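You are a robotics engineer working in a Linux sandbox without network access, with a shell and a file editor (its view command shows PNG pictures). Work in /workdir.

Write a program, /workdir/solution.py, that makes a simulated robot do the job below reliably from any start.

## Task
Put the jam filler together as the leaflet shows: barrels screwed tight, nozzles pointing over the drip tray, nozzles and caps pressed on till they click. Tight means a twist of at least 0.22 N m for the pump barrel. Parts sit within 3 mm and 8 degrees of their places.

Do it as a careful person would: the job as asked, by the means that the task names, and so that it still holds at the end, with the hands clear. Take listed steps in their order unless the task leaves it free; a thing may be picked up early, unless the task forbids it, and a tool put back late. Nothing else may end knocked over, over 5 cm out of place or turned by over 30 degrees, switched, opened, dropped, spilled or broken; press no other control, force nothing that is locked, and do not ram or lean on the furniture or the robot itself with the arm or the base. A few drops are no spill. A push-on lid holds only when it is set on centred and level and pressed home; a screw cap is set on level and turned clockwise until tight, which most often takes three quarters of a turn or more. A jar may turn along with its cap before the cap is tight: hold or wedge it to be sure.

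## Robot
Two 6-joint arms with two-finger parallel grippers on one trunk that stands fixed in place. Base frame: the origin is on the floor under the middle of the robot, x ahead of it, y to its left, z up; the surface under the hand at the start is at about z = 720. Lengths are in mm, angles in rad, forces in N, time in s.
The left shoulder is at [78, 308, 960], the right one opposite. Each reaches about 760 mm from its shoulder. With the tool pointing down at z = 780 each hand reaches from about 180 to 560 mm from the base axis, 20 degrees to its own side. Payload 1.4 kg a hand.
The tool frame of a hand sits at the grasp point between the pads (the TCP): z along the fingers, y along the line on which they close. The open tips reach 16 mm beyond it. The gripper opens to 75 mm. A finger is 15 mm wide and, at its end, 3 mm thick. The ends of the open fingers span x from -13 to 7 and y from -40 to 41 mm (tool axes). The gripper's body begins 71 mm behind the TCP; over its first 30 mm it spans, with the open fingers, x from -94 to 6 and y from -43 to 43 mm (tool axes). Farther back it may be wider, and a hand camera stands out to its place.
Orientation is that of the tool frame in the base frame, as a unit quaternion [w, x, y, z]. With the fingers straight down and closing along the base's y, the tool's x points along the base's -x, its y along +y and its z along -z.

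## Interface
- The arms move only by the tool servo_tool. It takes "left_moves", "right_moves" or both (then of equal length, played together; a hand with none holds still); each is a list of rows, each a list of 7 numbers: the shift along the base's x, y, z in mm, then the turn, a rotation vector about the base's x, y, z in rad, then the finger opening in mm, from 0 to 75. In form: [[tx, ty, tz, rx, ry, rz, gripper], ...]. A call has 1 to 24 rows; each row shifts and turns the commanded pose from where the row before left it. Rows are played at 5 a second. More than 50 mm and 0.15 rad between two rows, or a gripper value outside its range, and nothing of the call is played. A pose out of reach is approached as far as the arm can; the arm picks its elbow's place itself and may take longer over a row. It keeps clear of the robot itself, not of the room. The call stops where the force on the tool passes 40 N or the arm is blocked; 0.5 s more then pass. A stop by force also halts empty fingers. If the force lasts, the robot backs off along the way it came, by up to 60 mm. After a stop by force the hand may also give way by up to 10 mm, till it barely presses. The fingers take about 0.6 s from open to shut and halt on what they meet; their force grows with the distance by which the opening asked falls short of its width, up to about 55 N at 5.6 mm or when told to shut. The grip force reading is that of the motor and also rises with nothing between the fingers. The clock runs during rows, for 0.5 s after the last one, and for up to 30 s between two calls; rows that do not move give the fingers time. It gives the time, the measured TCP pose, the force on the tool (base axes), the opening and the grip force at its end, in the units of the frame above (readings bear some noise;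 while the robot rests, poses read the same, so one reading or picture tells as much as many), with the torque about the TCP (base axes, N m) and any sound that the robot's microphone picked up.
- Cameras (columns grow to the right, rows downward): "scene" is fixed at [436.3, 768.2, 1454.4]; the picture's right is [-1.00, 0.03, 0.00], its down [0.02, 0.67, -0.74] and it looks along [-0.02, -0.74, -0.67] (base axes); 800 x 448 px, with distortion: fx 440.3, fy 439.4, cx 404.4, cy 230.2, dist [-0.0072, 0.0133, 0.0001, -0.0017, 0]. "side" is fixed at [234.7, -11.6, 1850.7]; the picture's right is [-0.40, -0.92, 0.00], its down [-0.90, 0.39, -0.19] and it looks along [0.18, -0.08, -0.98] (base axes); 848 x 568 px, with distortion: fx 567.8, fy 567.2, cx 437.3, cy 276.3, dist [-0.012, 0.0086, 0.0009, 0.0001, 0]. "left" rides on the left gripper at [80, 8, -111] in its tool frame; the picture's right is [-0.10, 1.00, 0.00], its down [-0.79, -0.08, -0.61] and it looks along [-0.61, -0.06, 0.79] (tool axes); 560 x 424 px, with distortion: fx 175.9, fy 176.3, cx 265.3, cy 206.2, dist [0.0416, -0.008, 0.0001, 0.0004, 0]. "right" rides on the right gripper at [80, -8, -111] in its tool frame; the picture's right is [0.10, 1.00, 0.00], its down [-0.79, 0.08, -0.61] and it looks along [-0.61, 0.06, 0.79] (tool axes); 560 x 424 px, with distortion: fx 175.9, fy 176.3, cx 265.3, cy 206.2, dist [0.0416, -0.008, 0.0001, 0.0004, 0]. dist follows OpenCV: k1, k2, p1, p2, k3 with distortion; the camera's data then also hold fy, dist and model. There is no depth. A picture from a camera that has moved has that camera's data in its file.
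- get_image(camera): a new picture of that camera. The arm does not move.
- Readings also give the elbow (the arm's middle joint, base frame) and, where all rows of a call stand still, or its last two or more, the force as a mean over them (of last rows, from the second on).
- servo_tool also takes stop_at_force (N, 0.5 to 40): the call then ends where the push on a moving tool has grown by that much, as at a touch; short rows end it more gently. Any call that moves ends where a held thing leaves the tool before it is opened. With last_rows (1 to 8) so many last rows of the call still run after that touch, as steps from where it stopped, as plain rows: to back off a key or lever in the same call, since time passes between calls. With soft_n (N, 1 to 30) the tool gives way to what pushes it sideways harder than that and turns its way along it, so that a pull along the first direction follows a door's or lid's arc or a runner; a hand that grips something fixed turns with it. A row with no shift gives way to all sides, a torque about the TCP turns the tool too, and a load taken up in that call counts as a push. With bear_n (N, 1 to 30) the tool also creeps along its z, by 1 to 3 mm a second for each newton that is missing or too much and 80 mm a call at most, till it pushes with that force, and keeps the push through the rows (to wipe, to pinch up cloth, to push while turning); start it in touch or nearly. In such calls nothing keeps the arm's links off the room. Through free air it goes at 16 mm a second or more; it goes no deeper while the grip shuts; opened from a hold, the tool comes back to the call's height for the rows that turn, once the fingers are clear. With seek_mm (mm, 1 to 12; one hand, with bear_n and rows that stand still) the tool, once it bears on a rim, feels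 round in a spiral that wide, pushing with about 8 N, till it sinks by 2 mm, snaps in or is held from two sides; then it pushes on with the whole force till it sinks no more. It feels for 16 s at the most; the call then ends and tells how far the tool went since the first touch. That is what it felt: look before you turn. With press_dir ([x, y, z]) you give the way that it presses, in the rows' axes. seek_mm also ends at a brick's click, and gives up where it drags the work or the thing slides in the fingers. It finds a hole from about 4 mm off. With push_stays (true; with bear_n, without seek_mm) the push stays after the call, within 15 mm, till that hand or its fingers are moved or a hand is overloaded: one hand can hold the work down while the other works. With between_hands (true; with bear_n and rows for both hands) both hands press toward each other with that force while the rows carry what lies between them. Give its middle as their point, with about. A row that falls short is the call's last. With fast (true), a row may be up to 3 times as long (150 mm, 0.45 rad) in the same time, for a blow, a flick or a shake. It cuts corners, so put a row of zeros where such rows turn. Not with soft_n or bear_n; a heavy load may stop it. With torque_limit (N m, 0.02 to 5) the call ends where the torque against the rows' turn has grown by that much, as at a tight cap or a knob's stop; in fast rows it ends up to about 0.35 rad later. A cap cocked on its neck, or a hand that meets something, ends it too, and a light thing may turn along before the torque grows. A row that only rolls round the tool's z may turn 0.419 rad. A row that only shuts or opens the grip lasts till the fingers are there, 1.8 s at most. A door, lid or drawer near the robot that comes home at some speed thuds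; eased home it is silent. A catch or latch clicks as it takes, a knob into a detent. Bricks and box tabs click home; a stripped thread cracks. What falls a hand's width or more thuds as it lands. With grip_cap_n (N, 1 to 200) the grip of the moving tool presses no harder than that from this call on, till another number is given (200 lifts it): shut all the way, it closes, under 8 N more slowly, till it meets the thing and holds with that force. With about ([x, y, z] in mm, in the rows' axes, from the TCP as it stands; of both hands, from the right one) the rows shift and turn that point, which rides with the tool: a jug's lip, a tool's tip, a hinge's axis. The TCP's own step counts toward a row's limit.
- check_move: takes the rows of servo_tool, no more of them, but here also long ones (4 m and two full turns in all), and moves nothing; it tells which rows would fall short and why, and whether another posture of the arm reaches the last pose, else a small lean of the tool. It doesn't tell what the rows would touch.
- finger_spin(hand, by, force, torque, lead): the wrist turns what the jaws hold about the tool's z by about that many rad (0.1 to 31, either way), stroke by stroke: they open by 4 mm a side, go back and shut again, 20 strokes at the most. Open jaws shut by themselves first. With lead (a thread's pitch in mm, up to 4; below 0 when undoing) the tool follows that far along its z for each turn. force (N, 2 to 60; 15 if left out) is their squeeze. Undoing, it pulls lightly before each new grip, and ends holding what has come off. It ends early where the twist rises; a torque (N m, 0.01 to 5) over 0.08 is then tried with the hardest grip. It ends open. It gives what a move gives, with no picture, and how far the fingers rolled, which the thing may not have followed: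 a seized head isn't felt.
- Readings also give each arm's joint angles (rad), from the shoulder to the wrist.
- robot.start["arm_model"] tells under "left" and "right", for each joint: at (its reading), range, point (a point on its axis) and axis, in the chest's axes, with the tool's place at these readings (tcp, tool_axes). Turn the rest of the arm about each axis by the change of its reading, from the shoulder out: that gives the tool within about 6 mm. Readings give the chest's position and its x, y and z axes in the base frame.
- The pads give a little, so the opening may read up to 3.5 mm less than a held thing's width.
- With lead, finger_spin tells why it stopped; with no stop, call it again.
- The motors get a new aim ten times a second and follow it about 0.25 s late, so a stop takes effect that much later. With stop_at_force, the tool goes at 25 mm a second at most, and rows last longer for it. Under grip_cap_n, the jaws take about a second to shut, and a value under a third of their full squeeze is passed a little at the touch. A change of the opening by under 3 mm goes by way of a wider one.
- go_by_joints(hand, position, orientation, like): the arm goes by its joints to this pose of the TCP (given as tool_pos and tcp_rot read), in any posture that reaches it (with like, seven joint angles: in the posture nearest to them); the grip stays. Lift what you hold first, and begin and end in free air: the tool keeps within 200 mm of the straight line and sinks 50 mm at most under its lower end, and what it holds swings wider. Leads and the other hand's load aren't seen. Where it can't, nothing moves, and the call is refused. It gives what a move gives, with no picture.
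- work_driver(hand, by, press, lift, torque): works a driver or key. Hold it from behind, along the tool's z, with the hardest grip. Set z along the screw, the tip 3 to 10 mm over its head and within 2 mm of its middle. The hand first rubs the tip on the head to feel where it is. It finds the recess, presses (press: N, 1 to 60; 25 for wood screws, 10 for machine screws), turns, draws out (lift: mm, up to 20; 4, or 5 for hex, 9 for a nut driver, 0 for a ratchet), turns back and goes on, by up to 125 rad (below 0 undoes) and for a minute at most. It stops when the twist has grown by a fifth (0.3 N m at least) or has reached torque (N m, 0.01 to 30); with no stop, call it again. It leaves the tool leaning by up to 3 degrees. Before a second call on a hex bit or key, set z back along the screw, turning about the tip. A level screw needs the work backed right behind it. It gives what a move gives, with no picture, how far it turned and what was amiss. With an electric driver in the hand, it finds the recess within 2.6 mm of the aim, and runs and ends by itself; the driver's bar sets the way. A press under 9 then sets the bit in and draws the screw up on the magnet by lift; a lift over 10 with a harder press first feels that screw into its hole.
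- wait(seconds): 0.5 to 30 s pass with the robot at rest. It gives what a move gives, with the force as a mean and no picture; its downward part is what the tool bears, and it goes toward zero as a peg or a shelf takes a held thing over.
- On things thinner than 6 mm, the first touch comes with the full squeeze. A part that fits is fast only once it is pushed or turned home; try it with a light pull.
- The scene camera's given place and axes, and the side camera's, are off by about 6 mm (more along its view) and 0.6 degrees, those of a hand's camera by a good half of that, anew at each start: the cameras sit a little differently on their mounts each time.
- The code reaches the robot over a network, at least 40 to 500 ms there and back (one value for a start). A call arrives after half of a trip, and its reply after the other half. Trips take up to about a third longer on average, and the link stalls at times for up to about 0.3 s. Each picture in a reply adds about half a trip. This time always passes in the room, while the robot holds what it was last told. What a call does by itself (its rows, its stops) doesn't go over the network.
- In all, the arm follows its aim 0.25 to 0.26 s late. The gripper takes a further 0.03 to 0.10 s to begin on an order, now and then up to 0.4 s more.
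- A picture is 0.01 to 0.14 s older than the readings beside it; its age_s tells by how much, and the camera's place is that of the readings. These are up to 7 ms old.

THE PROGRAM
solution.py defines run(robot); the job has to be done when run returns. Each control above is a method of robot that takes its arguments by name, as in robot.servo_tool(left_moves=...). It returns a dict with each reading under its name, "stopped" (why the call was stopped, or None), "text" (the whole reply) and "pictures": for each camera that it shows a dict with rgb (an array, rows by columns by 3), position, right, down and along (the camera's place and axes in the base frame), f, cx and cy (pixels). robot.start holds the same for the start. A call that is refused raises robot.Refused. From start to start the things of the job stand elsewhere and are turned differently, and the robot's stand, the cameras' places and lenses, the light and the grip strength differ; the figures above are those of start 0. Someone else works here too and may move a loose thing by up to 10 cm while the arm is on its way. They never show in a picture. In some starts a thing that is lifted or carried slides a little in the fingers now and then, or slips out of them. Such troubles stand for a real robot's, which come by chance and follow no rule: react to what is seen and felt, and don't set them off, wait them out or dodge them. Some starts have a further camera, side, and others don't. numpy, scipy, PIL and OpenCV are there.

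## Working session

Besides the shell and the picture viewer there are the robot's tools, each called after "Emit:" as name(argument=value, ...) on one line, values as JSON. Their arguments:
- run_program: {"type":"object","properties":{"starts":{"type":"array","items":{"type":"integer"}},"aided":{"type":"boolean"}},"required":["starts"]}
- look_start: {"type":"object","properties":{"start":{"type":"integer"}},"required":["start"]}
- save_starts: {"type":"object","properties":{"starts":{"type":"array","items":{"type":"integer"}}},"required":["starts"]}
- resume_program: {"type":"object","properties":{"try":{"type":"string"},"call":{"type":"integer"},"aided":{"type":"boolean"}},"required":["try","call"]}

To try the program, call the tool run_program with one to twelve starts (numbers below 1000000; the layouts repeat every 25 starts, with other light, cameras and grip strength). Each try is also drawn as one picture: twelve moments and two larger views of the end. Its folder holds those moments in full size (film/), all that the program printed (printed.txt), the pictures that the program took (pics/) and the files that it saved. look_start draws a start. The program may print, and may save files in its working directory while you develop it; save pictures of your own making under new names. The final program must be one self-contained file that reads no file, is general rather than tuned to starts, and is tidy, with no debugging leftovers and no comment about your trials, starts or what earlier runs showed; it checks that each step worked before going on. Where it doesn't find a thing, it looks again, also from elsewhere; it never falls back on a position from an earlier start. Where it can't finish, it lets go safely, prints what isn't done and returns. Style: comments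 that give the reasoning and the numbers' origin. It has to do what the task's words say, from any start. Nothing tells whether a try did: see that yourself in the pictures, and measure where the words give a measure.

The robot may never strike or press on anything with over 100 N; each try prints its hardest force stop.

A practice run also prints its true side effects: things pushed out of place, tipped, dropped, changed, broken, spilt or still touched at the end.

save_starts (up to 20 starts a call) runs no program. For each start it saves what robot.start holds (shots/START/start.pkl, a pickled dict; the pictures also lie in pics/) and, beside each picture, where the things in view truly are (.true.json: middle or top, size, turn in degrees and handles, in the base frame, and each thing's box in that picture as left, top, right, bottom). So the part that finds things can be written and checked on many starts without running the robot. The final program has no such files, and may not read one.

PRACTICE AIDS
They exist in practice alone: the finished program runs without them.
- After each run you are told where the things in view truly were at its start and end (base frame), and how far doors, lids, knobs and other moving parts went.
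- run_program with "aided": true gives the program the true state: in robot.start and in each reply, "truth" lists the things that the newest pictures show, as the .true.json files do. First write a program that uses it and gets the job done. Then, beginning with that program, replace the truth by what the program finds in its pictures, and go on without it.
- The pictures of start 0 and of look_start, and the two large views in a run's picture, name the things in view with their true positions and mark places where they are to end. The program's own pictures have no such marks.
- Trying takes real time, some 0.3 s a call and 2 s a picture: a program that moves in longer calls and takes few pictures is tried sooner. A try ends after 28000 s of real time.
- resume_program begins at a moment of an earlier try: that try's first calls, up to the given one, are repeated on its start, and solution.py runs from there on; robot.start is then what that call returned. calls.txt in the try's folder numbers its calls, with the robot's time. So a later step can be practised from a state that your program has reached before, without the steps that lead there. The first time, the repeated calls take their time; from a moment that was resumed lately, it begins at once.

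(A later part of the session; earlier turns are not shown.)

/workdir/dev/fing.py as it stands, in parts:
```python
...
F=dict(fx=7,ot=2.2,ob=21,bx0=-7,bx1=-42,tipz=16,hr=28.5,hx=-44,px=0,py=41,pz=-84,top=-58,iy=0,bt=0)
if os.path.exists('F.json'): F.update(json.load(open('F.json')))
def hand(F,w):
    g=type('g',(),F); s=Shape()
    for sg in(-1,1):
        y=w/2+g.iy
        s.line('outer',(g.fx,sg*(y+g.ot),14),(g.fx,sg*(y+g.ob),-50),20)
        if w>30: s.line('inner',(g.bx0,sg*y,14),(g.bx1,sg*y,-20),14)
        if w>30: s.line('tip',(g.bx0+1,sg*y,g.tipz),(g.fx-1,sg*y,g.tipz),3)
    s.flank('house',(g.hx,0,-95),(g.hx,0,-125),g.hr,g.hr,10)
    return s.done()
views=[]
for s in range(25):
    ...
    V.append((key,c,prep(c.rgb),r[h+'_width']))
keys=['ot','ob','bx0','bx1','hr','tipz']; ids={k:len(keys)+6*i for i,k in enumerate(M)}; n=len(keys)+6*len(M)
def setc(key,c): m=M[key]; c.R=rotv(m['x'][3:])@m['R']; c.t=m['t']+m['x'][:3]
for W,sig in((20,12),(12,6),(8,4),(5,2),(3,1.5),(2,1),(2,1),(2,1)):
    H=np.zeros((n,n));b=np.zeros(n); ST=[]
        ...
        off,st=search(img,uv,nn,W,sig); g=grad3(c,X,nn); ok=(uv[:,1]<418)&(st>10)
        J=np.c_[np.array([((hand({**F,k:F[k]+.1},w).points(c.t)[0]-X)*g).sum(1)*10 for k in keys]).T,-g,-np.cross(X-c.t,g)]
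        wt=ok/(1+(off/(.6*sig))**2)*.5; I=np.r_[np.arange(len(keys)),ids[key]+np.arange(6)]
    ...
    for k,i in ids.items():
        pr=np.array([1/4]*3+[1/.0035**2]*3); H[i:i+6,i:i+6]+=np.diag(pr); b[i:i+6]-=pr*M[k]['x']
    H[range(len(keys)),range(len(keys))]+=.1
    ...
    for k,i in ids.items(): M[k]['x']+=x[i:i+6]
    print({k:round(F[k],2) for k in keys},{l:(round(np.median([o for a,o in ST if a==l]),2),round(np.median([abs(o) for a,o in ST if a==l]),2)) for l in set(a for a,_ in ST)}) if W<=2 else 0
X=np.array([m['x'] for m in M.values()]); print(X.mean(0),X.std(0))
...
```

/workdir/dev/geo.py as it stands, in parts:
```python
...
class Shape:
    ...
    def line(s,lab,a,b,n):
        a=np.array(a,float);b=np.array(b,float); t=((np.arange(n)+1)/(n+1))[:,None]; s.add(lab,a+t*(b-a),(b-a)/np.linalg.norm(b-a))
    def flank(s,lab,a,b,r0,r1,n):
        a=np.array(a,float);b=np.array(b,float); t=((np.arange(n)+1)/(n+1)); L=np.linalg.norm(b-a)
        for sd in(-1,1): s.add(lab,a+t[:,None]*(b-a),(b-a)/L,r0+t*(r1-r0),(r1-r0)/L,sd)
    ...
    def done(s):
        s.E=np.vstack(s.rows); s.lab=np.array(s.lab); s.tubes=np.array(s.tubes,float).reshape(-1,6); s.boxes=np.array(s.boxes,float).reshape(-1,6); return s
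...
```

View /tmp/a.png

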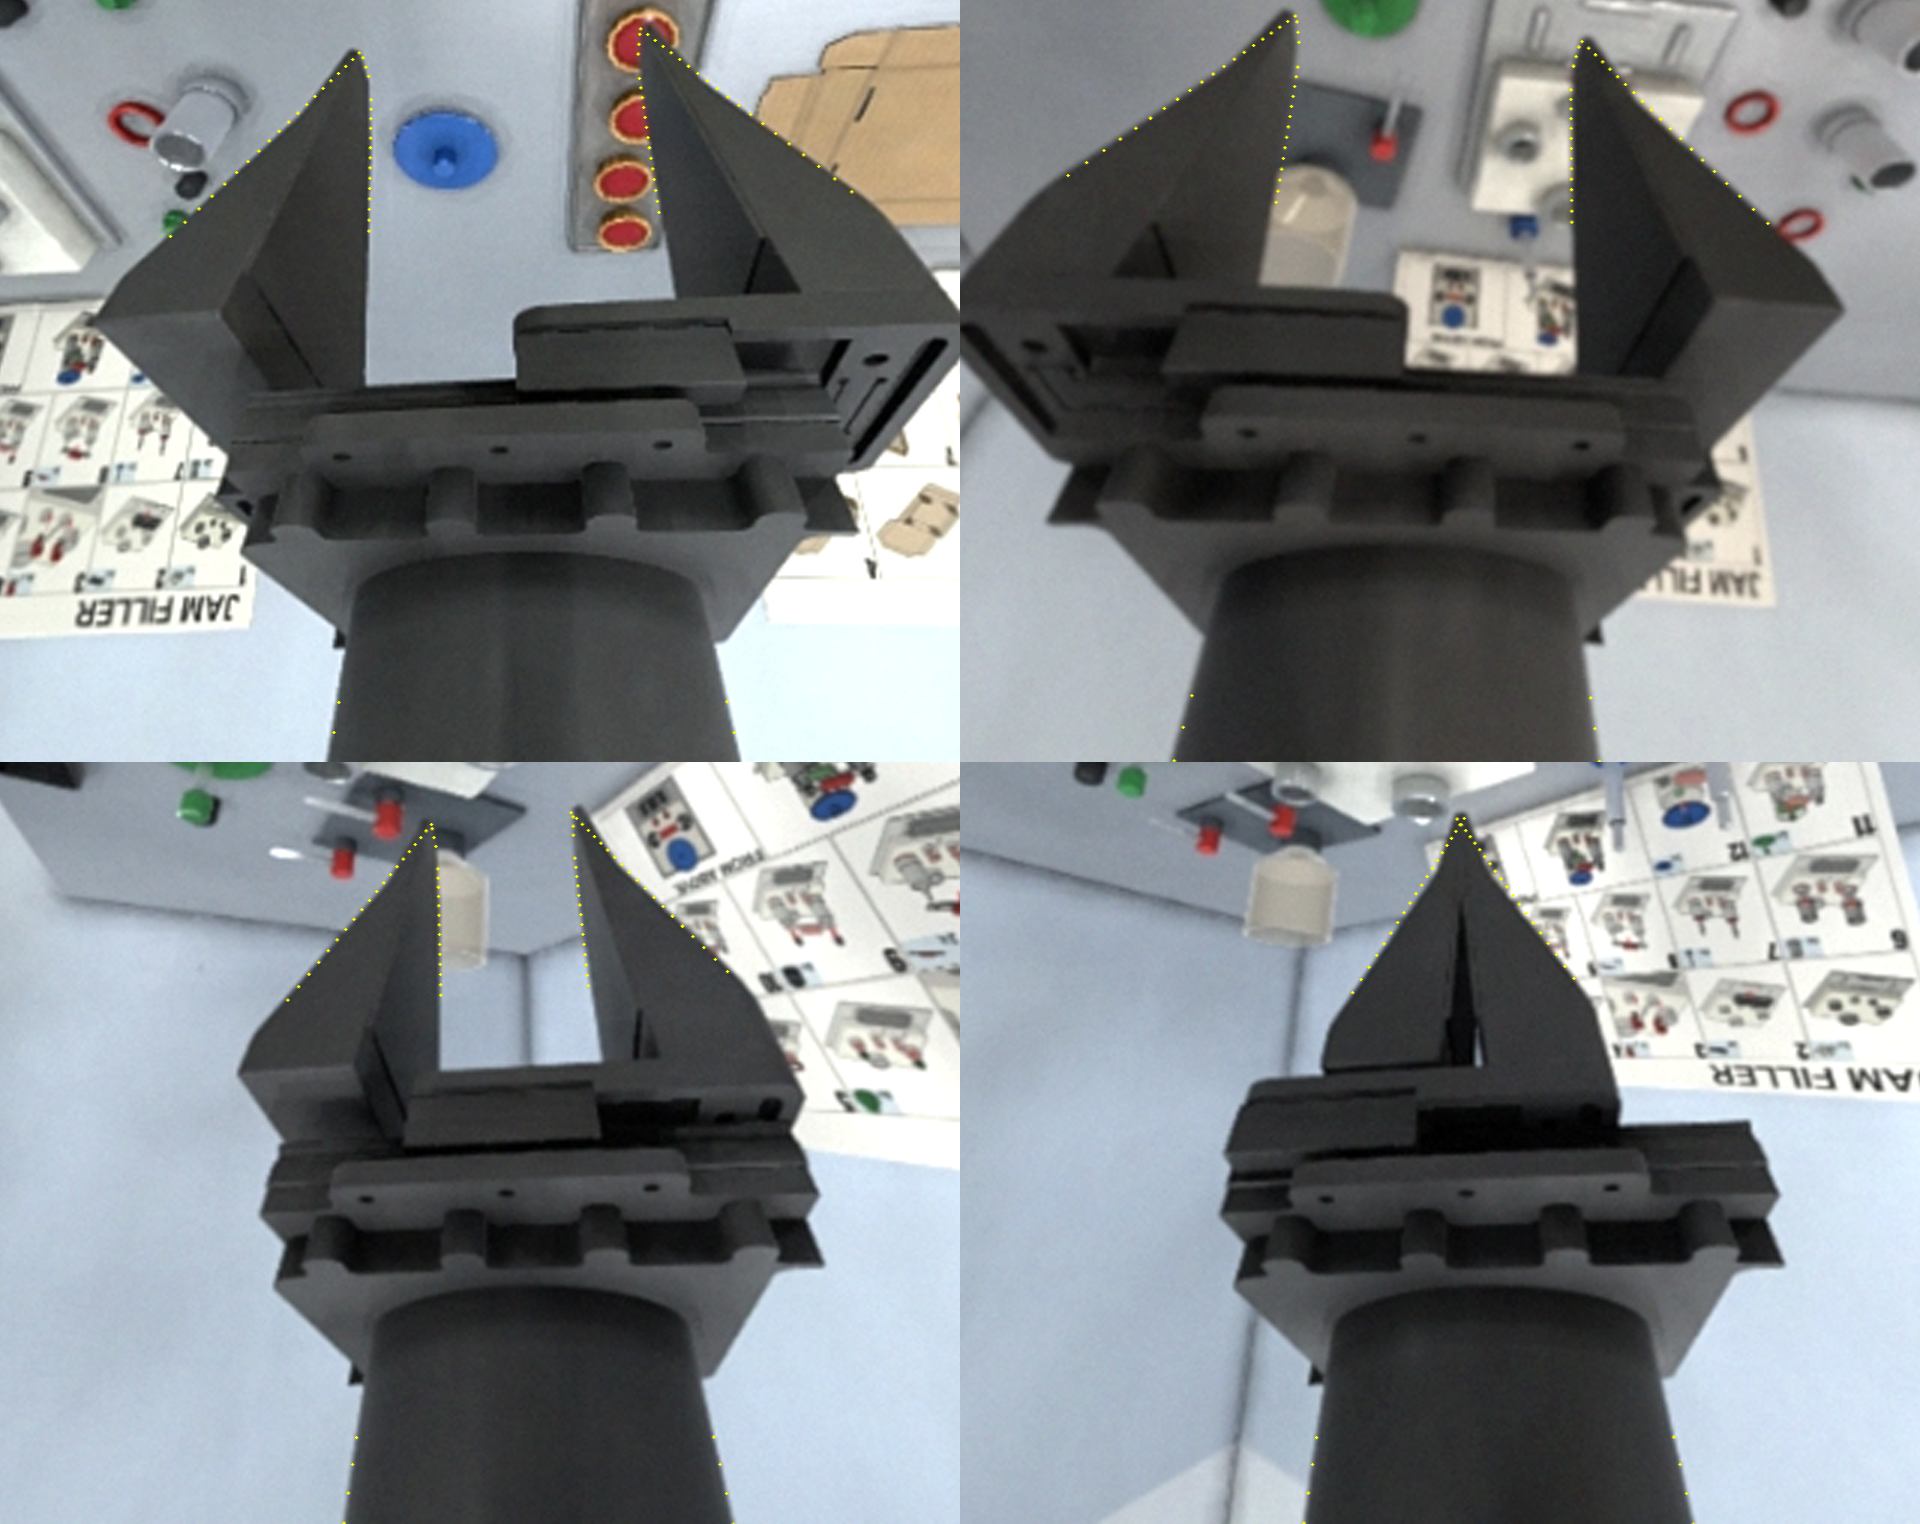

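```bash
cd /workdir/dev; python3 - <<'EOF'
s=open('fing.py').read()
a=s.index('F=dict'); b=s.index('views=[]')
s=s[:a]+'''F=dict(fx=7,o0=1.0,o1=3.5,o2=8,o3=14,o4=21,bx0=-6.5,bx1=-16,bx2=-31,tipz=16,hr=28.3,hx=-44,pya=38,pyb=38,iy=0,yo=0,ho=0)
def hand(F,w,side):
    g=type('g',(),F); s=Shape()
    for sg in(-1,1):
        y=w/2+g.iy+sg*side*g.yo
        K=[(g.fx,sg*(y+o),z) for o,z in((g.o0,14),(g.o1,-4),(g.o2,-18),(g.o3,-34),(g.o4,-50))]
        for i in range(4): s.line('outer%d'%i,K[i],K[i+1],5)
        K=[(x,sg*y,z) for x,z in((g.bx0,14),(g.bx1,-2),(g.bx2,-20))]
        if w>30:
            for i in range(2): s.line('inner%d'%i,K[i],K[i+1],6)
        if w>30: s.line('tip',(-5,sg*y,g.tipz),(g.fx-1,sg*y,g.tipz),3)
        s.line('plate',(-20,sg*g.pya,-85),(-55,sg*g.pyb,-85),8)
    s.flank('house',(g.hx,g.ho*side,-88),(g.hx,g.ho*side,-106),g.hr,g.hr,10)
    return s.done()
'''+s[b:]
s=s.replace("keys=['ot','ob','bx0','bx1','hr','tipz']","keys=['o0','o1','o2','o3','o4','bx0','bx1','bx2','hr','tipz','pya','pyb','yo']")
s=s.replace("hand(F,w)","hand(F,w,1 if key[1]=='left' else -1)").replace("F[k]+.1},w)","F[k]+.1},w,1 if key[1]=='left' else -1)")
s=s.replace("{k:round(F[k],2) for k in keys},{l:(round(np.median([o for a,o in ST if a==l]),2),round(np.median([abs(o) for a,o in ST if a==l]),2))","{k:round(float(F[k]),2) for k in keys},{str(l):round(float(np.median([abs(o) for a,o in ST if a==l])),2)")
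s=s.replace("(2,1),(2,1),(2,1))","(3,1.5),(3,1),(3,1),(3,1),(3,1),(2,1))").replace("pr=np.array([1/4]*3","pr=np.array([1/7]*3")
open('fing.py','w').write(s)
EOF
python3 fing.py
```

```text
{'o0': 1.73, 'o1': 4.55, 'o2': 8.12, 'o3': 15.32, 'o4': 21.81, 'bx0': -6.71, 'bx1': -20.06, 'bx2': -31.09, 'hr': 28.17, 'tipz': 15.49, 'pya': 36.94, 'pyb': 36.92, 'yo': 0.13} {'outer0': 0.2, 'outer3': 0.19, 'inner1': 0.21, 'house': 0.12, 'outer2': 0.21, 'inner0': 0.18, 'tip': 0.21, 'plate': 0.11, 'outer1': 0.28}
[-1.421 -0.283  0.333 -0.    -0.     0.   ] [3.142 2.227 3.488 0.002 0.001 0.001]
4 left [ 2.473 -2.401 -0.6    1.344 -1.411  0.825]
4 right [-3.66  -2.36   1.322  3.74  -2.462 -1.343]
10 left [-7.753 -0.664  3.692  1.85   3.277  0.985]
10 right [ 3.516 -1.38  -1.452 -0.908 -0.572  3.914]
22 left [-3.176 -3.69   3.737  0.307  1.86   1.982]
22 right [ 2.541 -1.351  4.873 -3.645  1.404  4.738]
```

View /tmp/a.png

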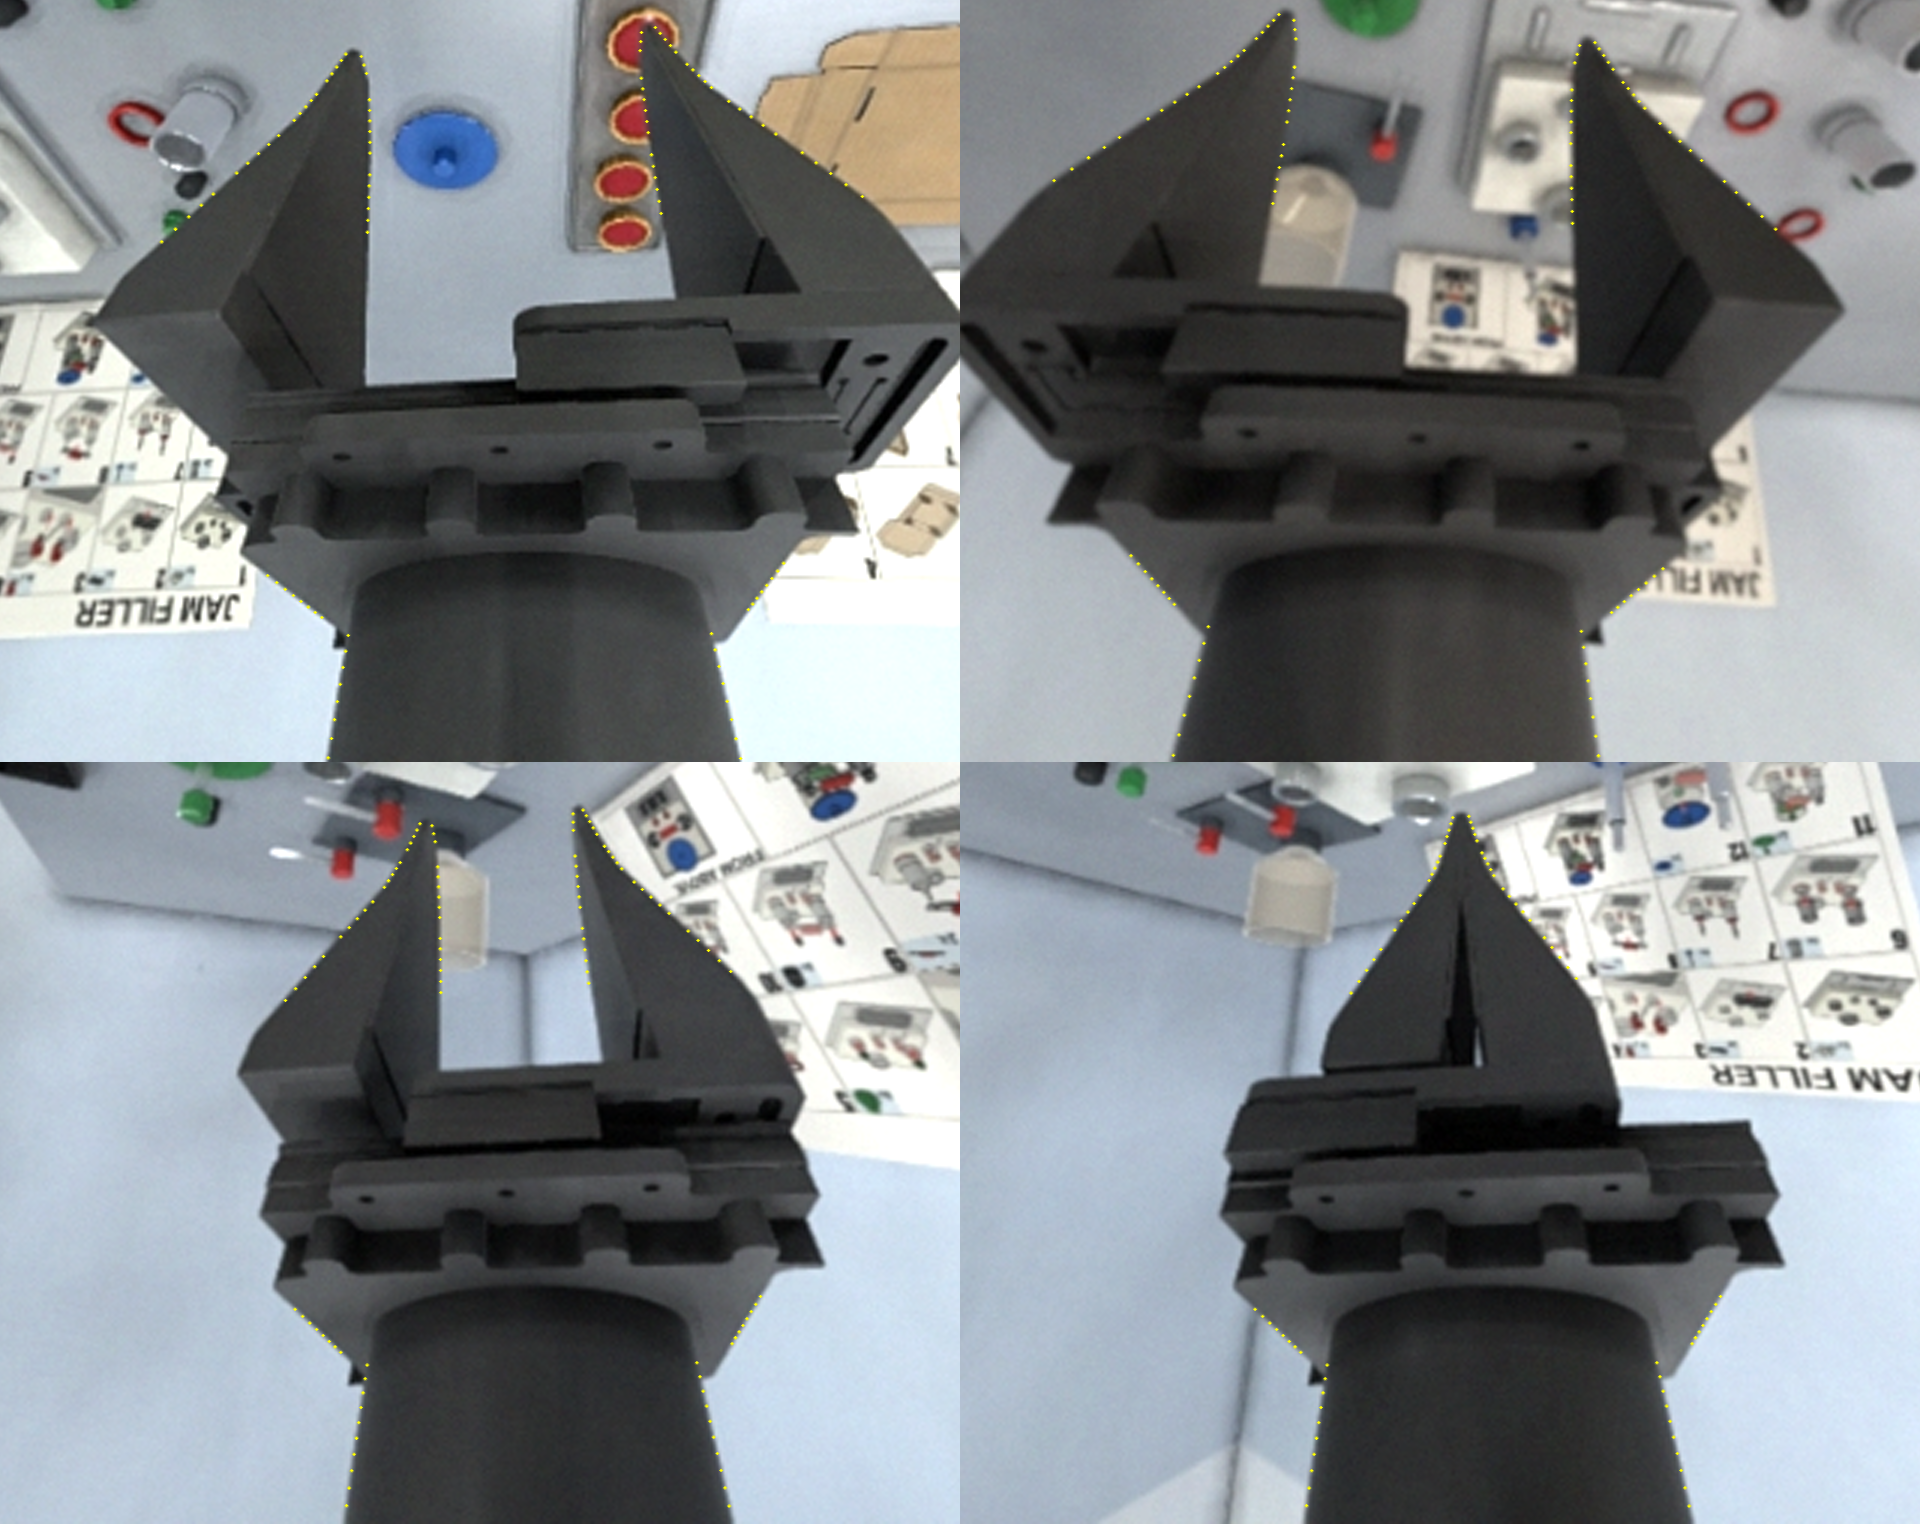

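```bash
cd /workdir; ls; ls dev runs; wc -l dev/*.py; cat dev/kin.py dev/collect.py
```

```text
dev
pics
runs
shots
solution.py
start0
dev:
F2.json
G.json
__pycache__
ba0.py
ba1.py
collect.py
err.py
err2.py
fing.py
geo.py
k0.py
kin.py
prof.py
show.py

runs:
003_start10
004_start0
005_start0
006_start10
006_start22
006_start4
   67 dev/ba0.py
   56 dev/ba1.py
   20 dev/collect.py
   25 dev/err.py
   25 dev/err2.py
   54 dev/fing.py
  142 dev/geo.py
   21 dev/k0.py
   61 dev/kin.py
   36 dev/prof.py
    9 dev/show.py
  516 total
import numpy as np, cv2
np.set_printoptions(precision=3,suppress=True,linewidth=170)
def rotv(v): return cv2.Rodrigues(np.asarray(v,float))[0]
def logR(R):
    from scipy.spatial.transform import Rotation as Rot
    return Rot.from_matrix(R).as_rotvec()
def q2R(q):
    w,x,y,z=np.array(q)/np.linalg.norm(q)
    return np.array([[1-2*(y*y+z*z),2*(x*y-w*z),2*(x*z+w*y)],[2*(x*y+w*z),1-2*(x*x+z*z),2*(y*z-w*x)],[2*(x*z-w*y),2*(y*z+w*x),1-2*(x*x+y*y)]])
DOWN=np.diag([-1.,1,-1])
REF=np.array([0,0,np.pi/2,np.pi/2,np.pi/2,0])
LO=np.array([-2.583,-1.536,0.035,-1.536,0.035,-2.059]);HI=np.array([3.019,2.059,3.054,1.536,3.107,2.059])
def model(h):
    s=1 if h=='left' else -1
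    P=np.array([[60,300*s,919.1],[80,300*s,960],[80,300*s,1224],[325,300*s,1284],[364.5,300*s,1210],[325,300*s,1174.7]])
    A=np.array([[0,0,-s],[0,1,0],[0,1,0],[0,1,0],[s,0,0],[0,0,s]],float)
    return P,A,np.array([281,300*s,1043.7])
def fk(h,q,full=False):
    P,A,tcp=model(h); R=np.eye(3);t=np.zeros(3);ps=[];ax=[];Rs=[];ts=[]
    for i in range(6):
        ps.append(R@P[i]+t);ax.append(R@A[i])
        Ri=rotv(A[i]*(q[i]-REF[i])); t=t+R@(P[i]-Ri@P[i]); R=R@Ri; Rs.append(R); ts.append(t)
    if full: return R@tcp+t,R@DOWN,np.array(ps),np.array(ax),Rs,ts
    return R@tcp+t,R@DOWN
def jac(h,q):
    p,R,ps,ax,_,_=fk(h,q,True)
    return np.vstack([np.cross(ax,p-ps).T,ax.T])
def ik(h,p,R,q0=None,it=30):
    q=np.array([0,0.6,1.2,1.0,1.57,0.]) if q0 is None else np.array(q0,float)
    for _ in range(it):
        p1,R1=fk(h,q); e=np.r_[p-p1,200*logR(R@R1.T)]
        if np.linalg.norm(e)<1e-3: break
        J=jac(h,q); J[3:]*=200
        dq=np.linalg.solve(J.T@J+4*np.eye(6),J.T@e); dq*=min(1,0.5/np.abs(dq).max())
        q=np.clip(q+dq,LO,HI)
    return q,np.linalg.norm(e)
def j6(r,h): return np.delete(np.array(r[h+'_joint angles']),2)
class Cam:
    def __init__(s,p):
        s.t=np.array(p['position'],float); R=np.array([p['right'],p['down'],p['along']],float).T
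        u,_,v=np.linalg.svd(R); s.R=u@v
        s.K=np.array([[p['f'],0,p['cx']],[0,p.get('fy',p['f']),p['cy']],[0,0,1]]); s.d=np.array(p.get('dist',np.zeros(5)),float); s.rgb=p.get('rgb')
    def proj(s,X):
        c=(np.asarray(X,float)-s.t)@s.R; x=c[...,0]/c[...,2];y=c[...,1]/c[...,2]; r2=x*x+y*y; k1,k2,p1,p2,k3=s.d
        f=1+r2*(k1+r2*(k2+r2*k3))
        return np.stack([s.K[0,0]*(x*f+2*p1*x*y+p2*(r2+2*x*x))+s.K[0,2],s.K[1,1]*(y*f+p1*(r2+2*y*y)+2*p2*x*y)+s.K[1,2]],-1)
    def ray(s,uv):
        uv=np.asarray(uv,float); n=cv2.undistortPointsIter(uv.reshape(-1,1,2),s.K,s.d,None,None,(3,30,1e-9)).reshape(uv.shape)
        d=np.concatenate([n,np.ones(uv.shape[:-1]+(1,))],-1)@s.R.T
        return d/np.linalg.norm(d,axis=-1,keepdims=True)
    def onz(s,uv,z):
        d=s.ray(uv); return s.t+d*((z-s.t[2])/d[...,2])[...,None]
def ortho(cam,z,x0,x1,y0,y1,res=1.0):
    xs=np.arange(x1,x0,-res);ys=np.arange(y1,y0,-res)
    X=np.stack([xs[:,None]+0*ys[None],ys[None]+0*xs[:,None],np.full((len(xs),len(ys)),float(z))],-1)
    uv=cam.proj(X).astype(np.float32); uv[((X-cam.t)@cam.R[:,2])<1]=-10
    return cv2.remap(cam.rgb,uv[...,0],uv[...,1],cv2.INTER_CUBIC)
def save(fn,rgb,gain=1.7,scale=1):
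    im=np.clip(rgb[:,:,::-1]*float(gain),0,255).astype(np.uint8)
    if scale!=1: im=cv2.resize(im,None,fx=scale,fy=scale,interpolation=cv2.INTER_CUBIC)
    cv2.imwrite(fn,im)
from kin import *
import pickle,time
from scipy.spatial.transform import Rotation as Rot
def tool(psi,th): return rotv([0,0,psi])@rotv([0,-th,0])@DOWN
PARK={'left':([200,480,960],tool(0.9,0)),'right':([200,-480,960],tool(-0.9,0))}
def strip(r): return {k:v for k,v in r.items() if k not in('pictures','truth')}
class C:
    def __init__(s,robot): s.r=robot; s.L=[]; s.q={h:j6(robot.start,h) for h in('left','right')}
    def go(s,h,p,R,g=75.):
        q,e=ik(h,np.array(p,float),R)
        if e>0.5: print('unreach',h,p); return False
        qq=Rot.from_matrix(R).as_quat()
        try: r=s.r.go_by_joints(hand=h,position=list(map(float,p)),orientation=[qq[3],*qq[:3]],like=np.insert(q,2,0).tolist())
        except s.r.Refused as x: print('refused',x); return False
        s.last=s.r.servo_tool(**{h+'_moves':[[0,0,0,0,0,0,g]]*3}); s.qc=q
        if r['stopped'] or s.last['stopped']: print(r['stopped'],s.last['stopped'])
        return True
    def pic(s,c,tag=''):
        r=s.r.get_image(camera=c); s.L.append(dict(cam=c,pic=r['pictures'][c],read=strip(s.last),tag=tag,qc=s.qc))
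    def save(s): pickle.dump(dict(L=s.L,start=s.r.start),open('log.pkl','wb'))
```

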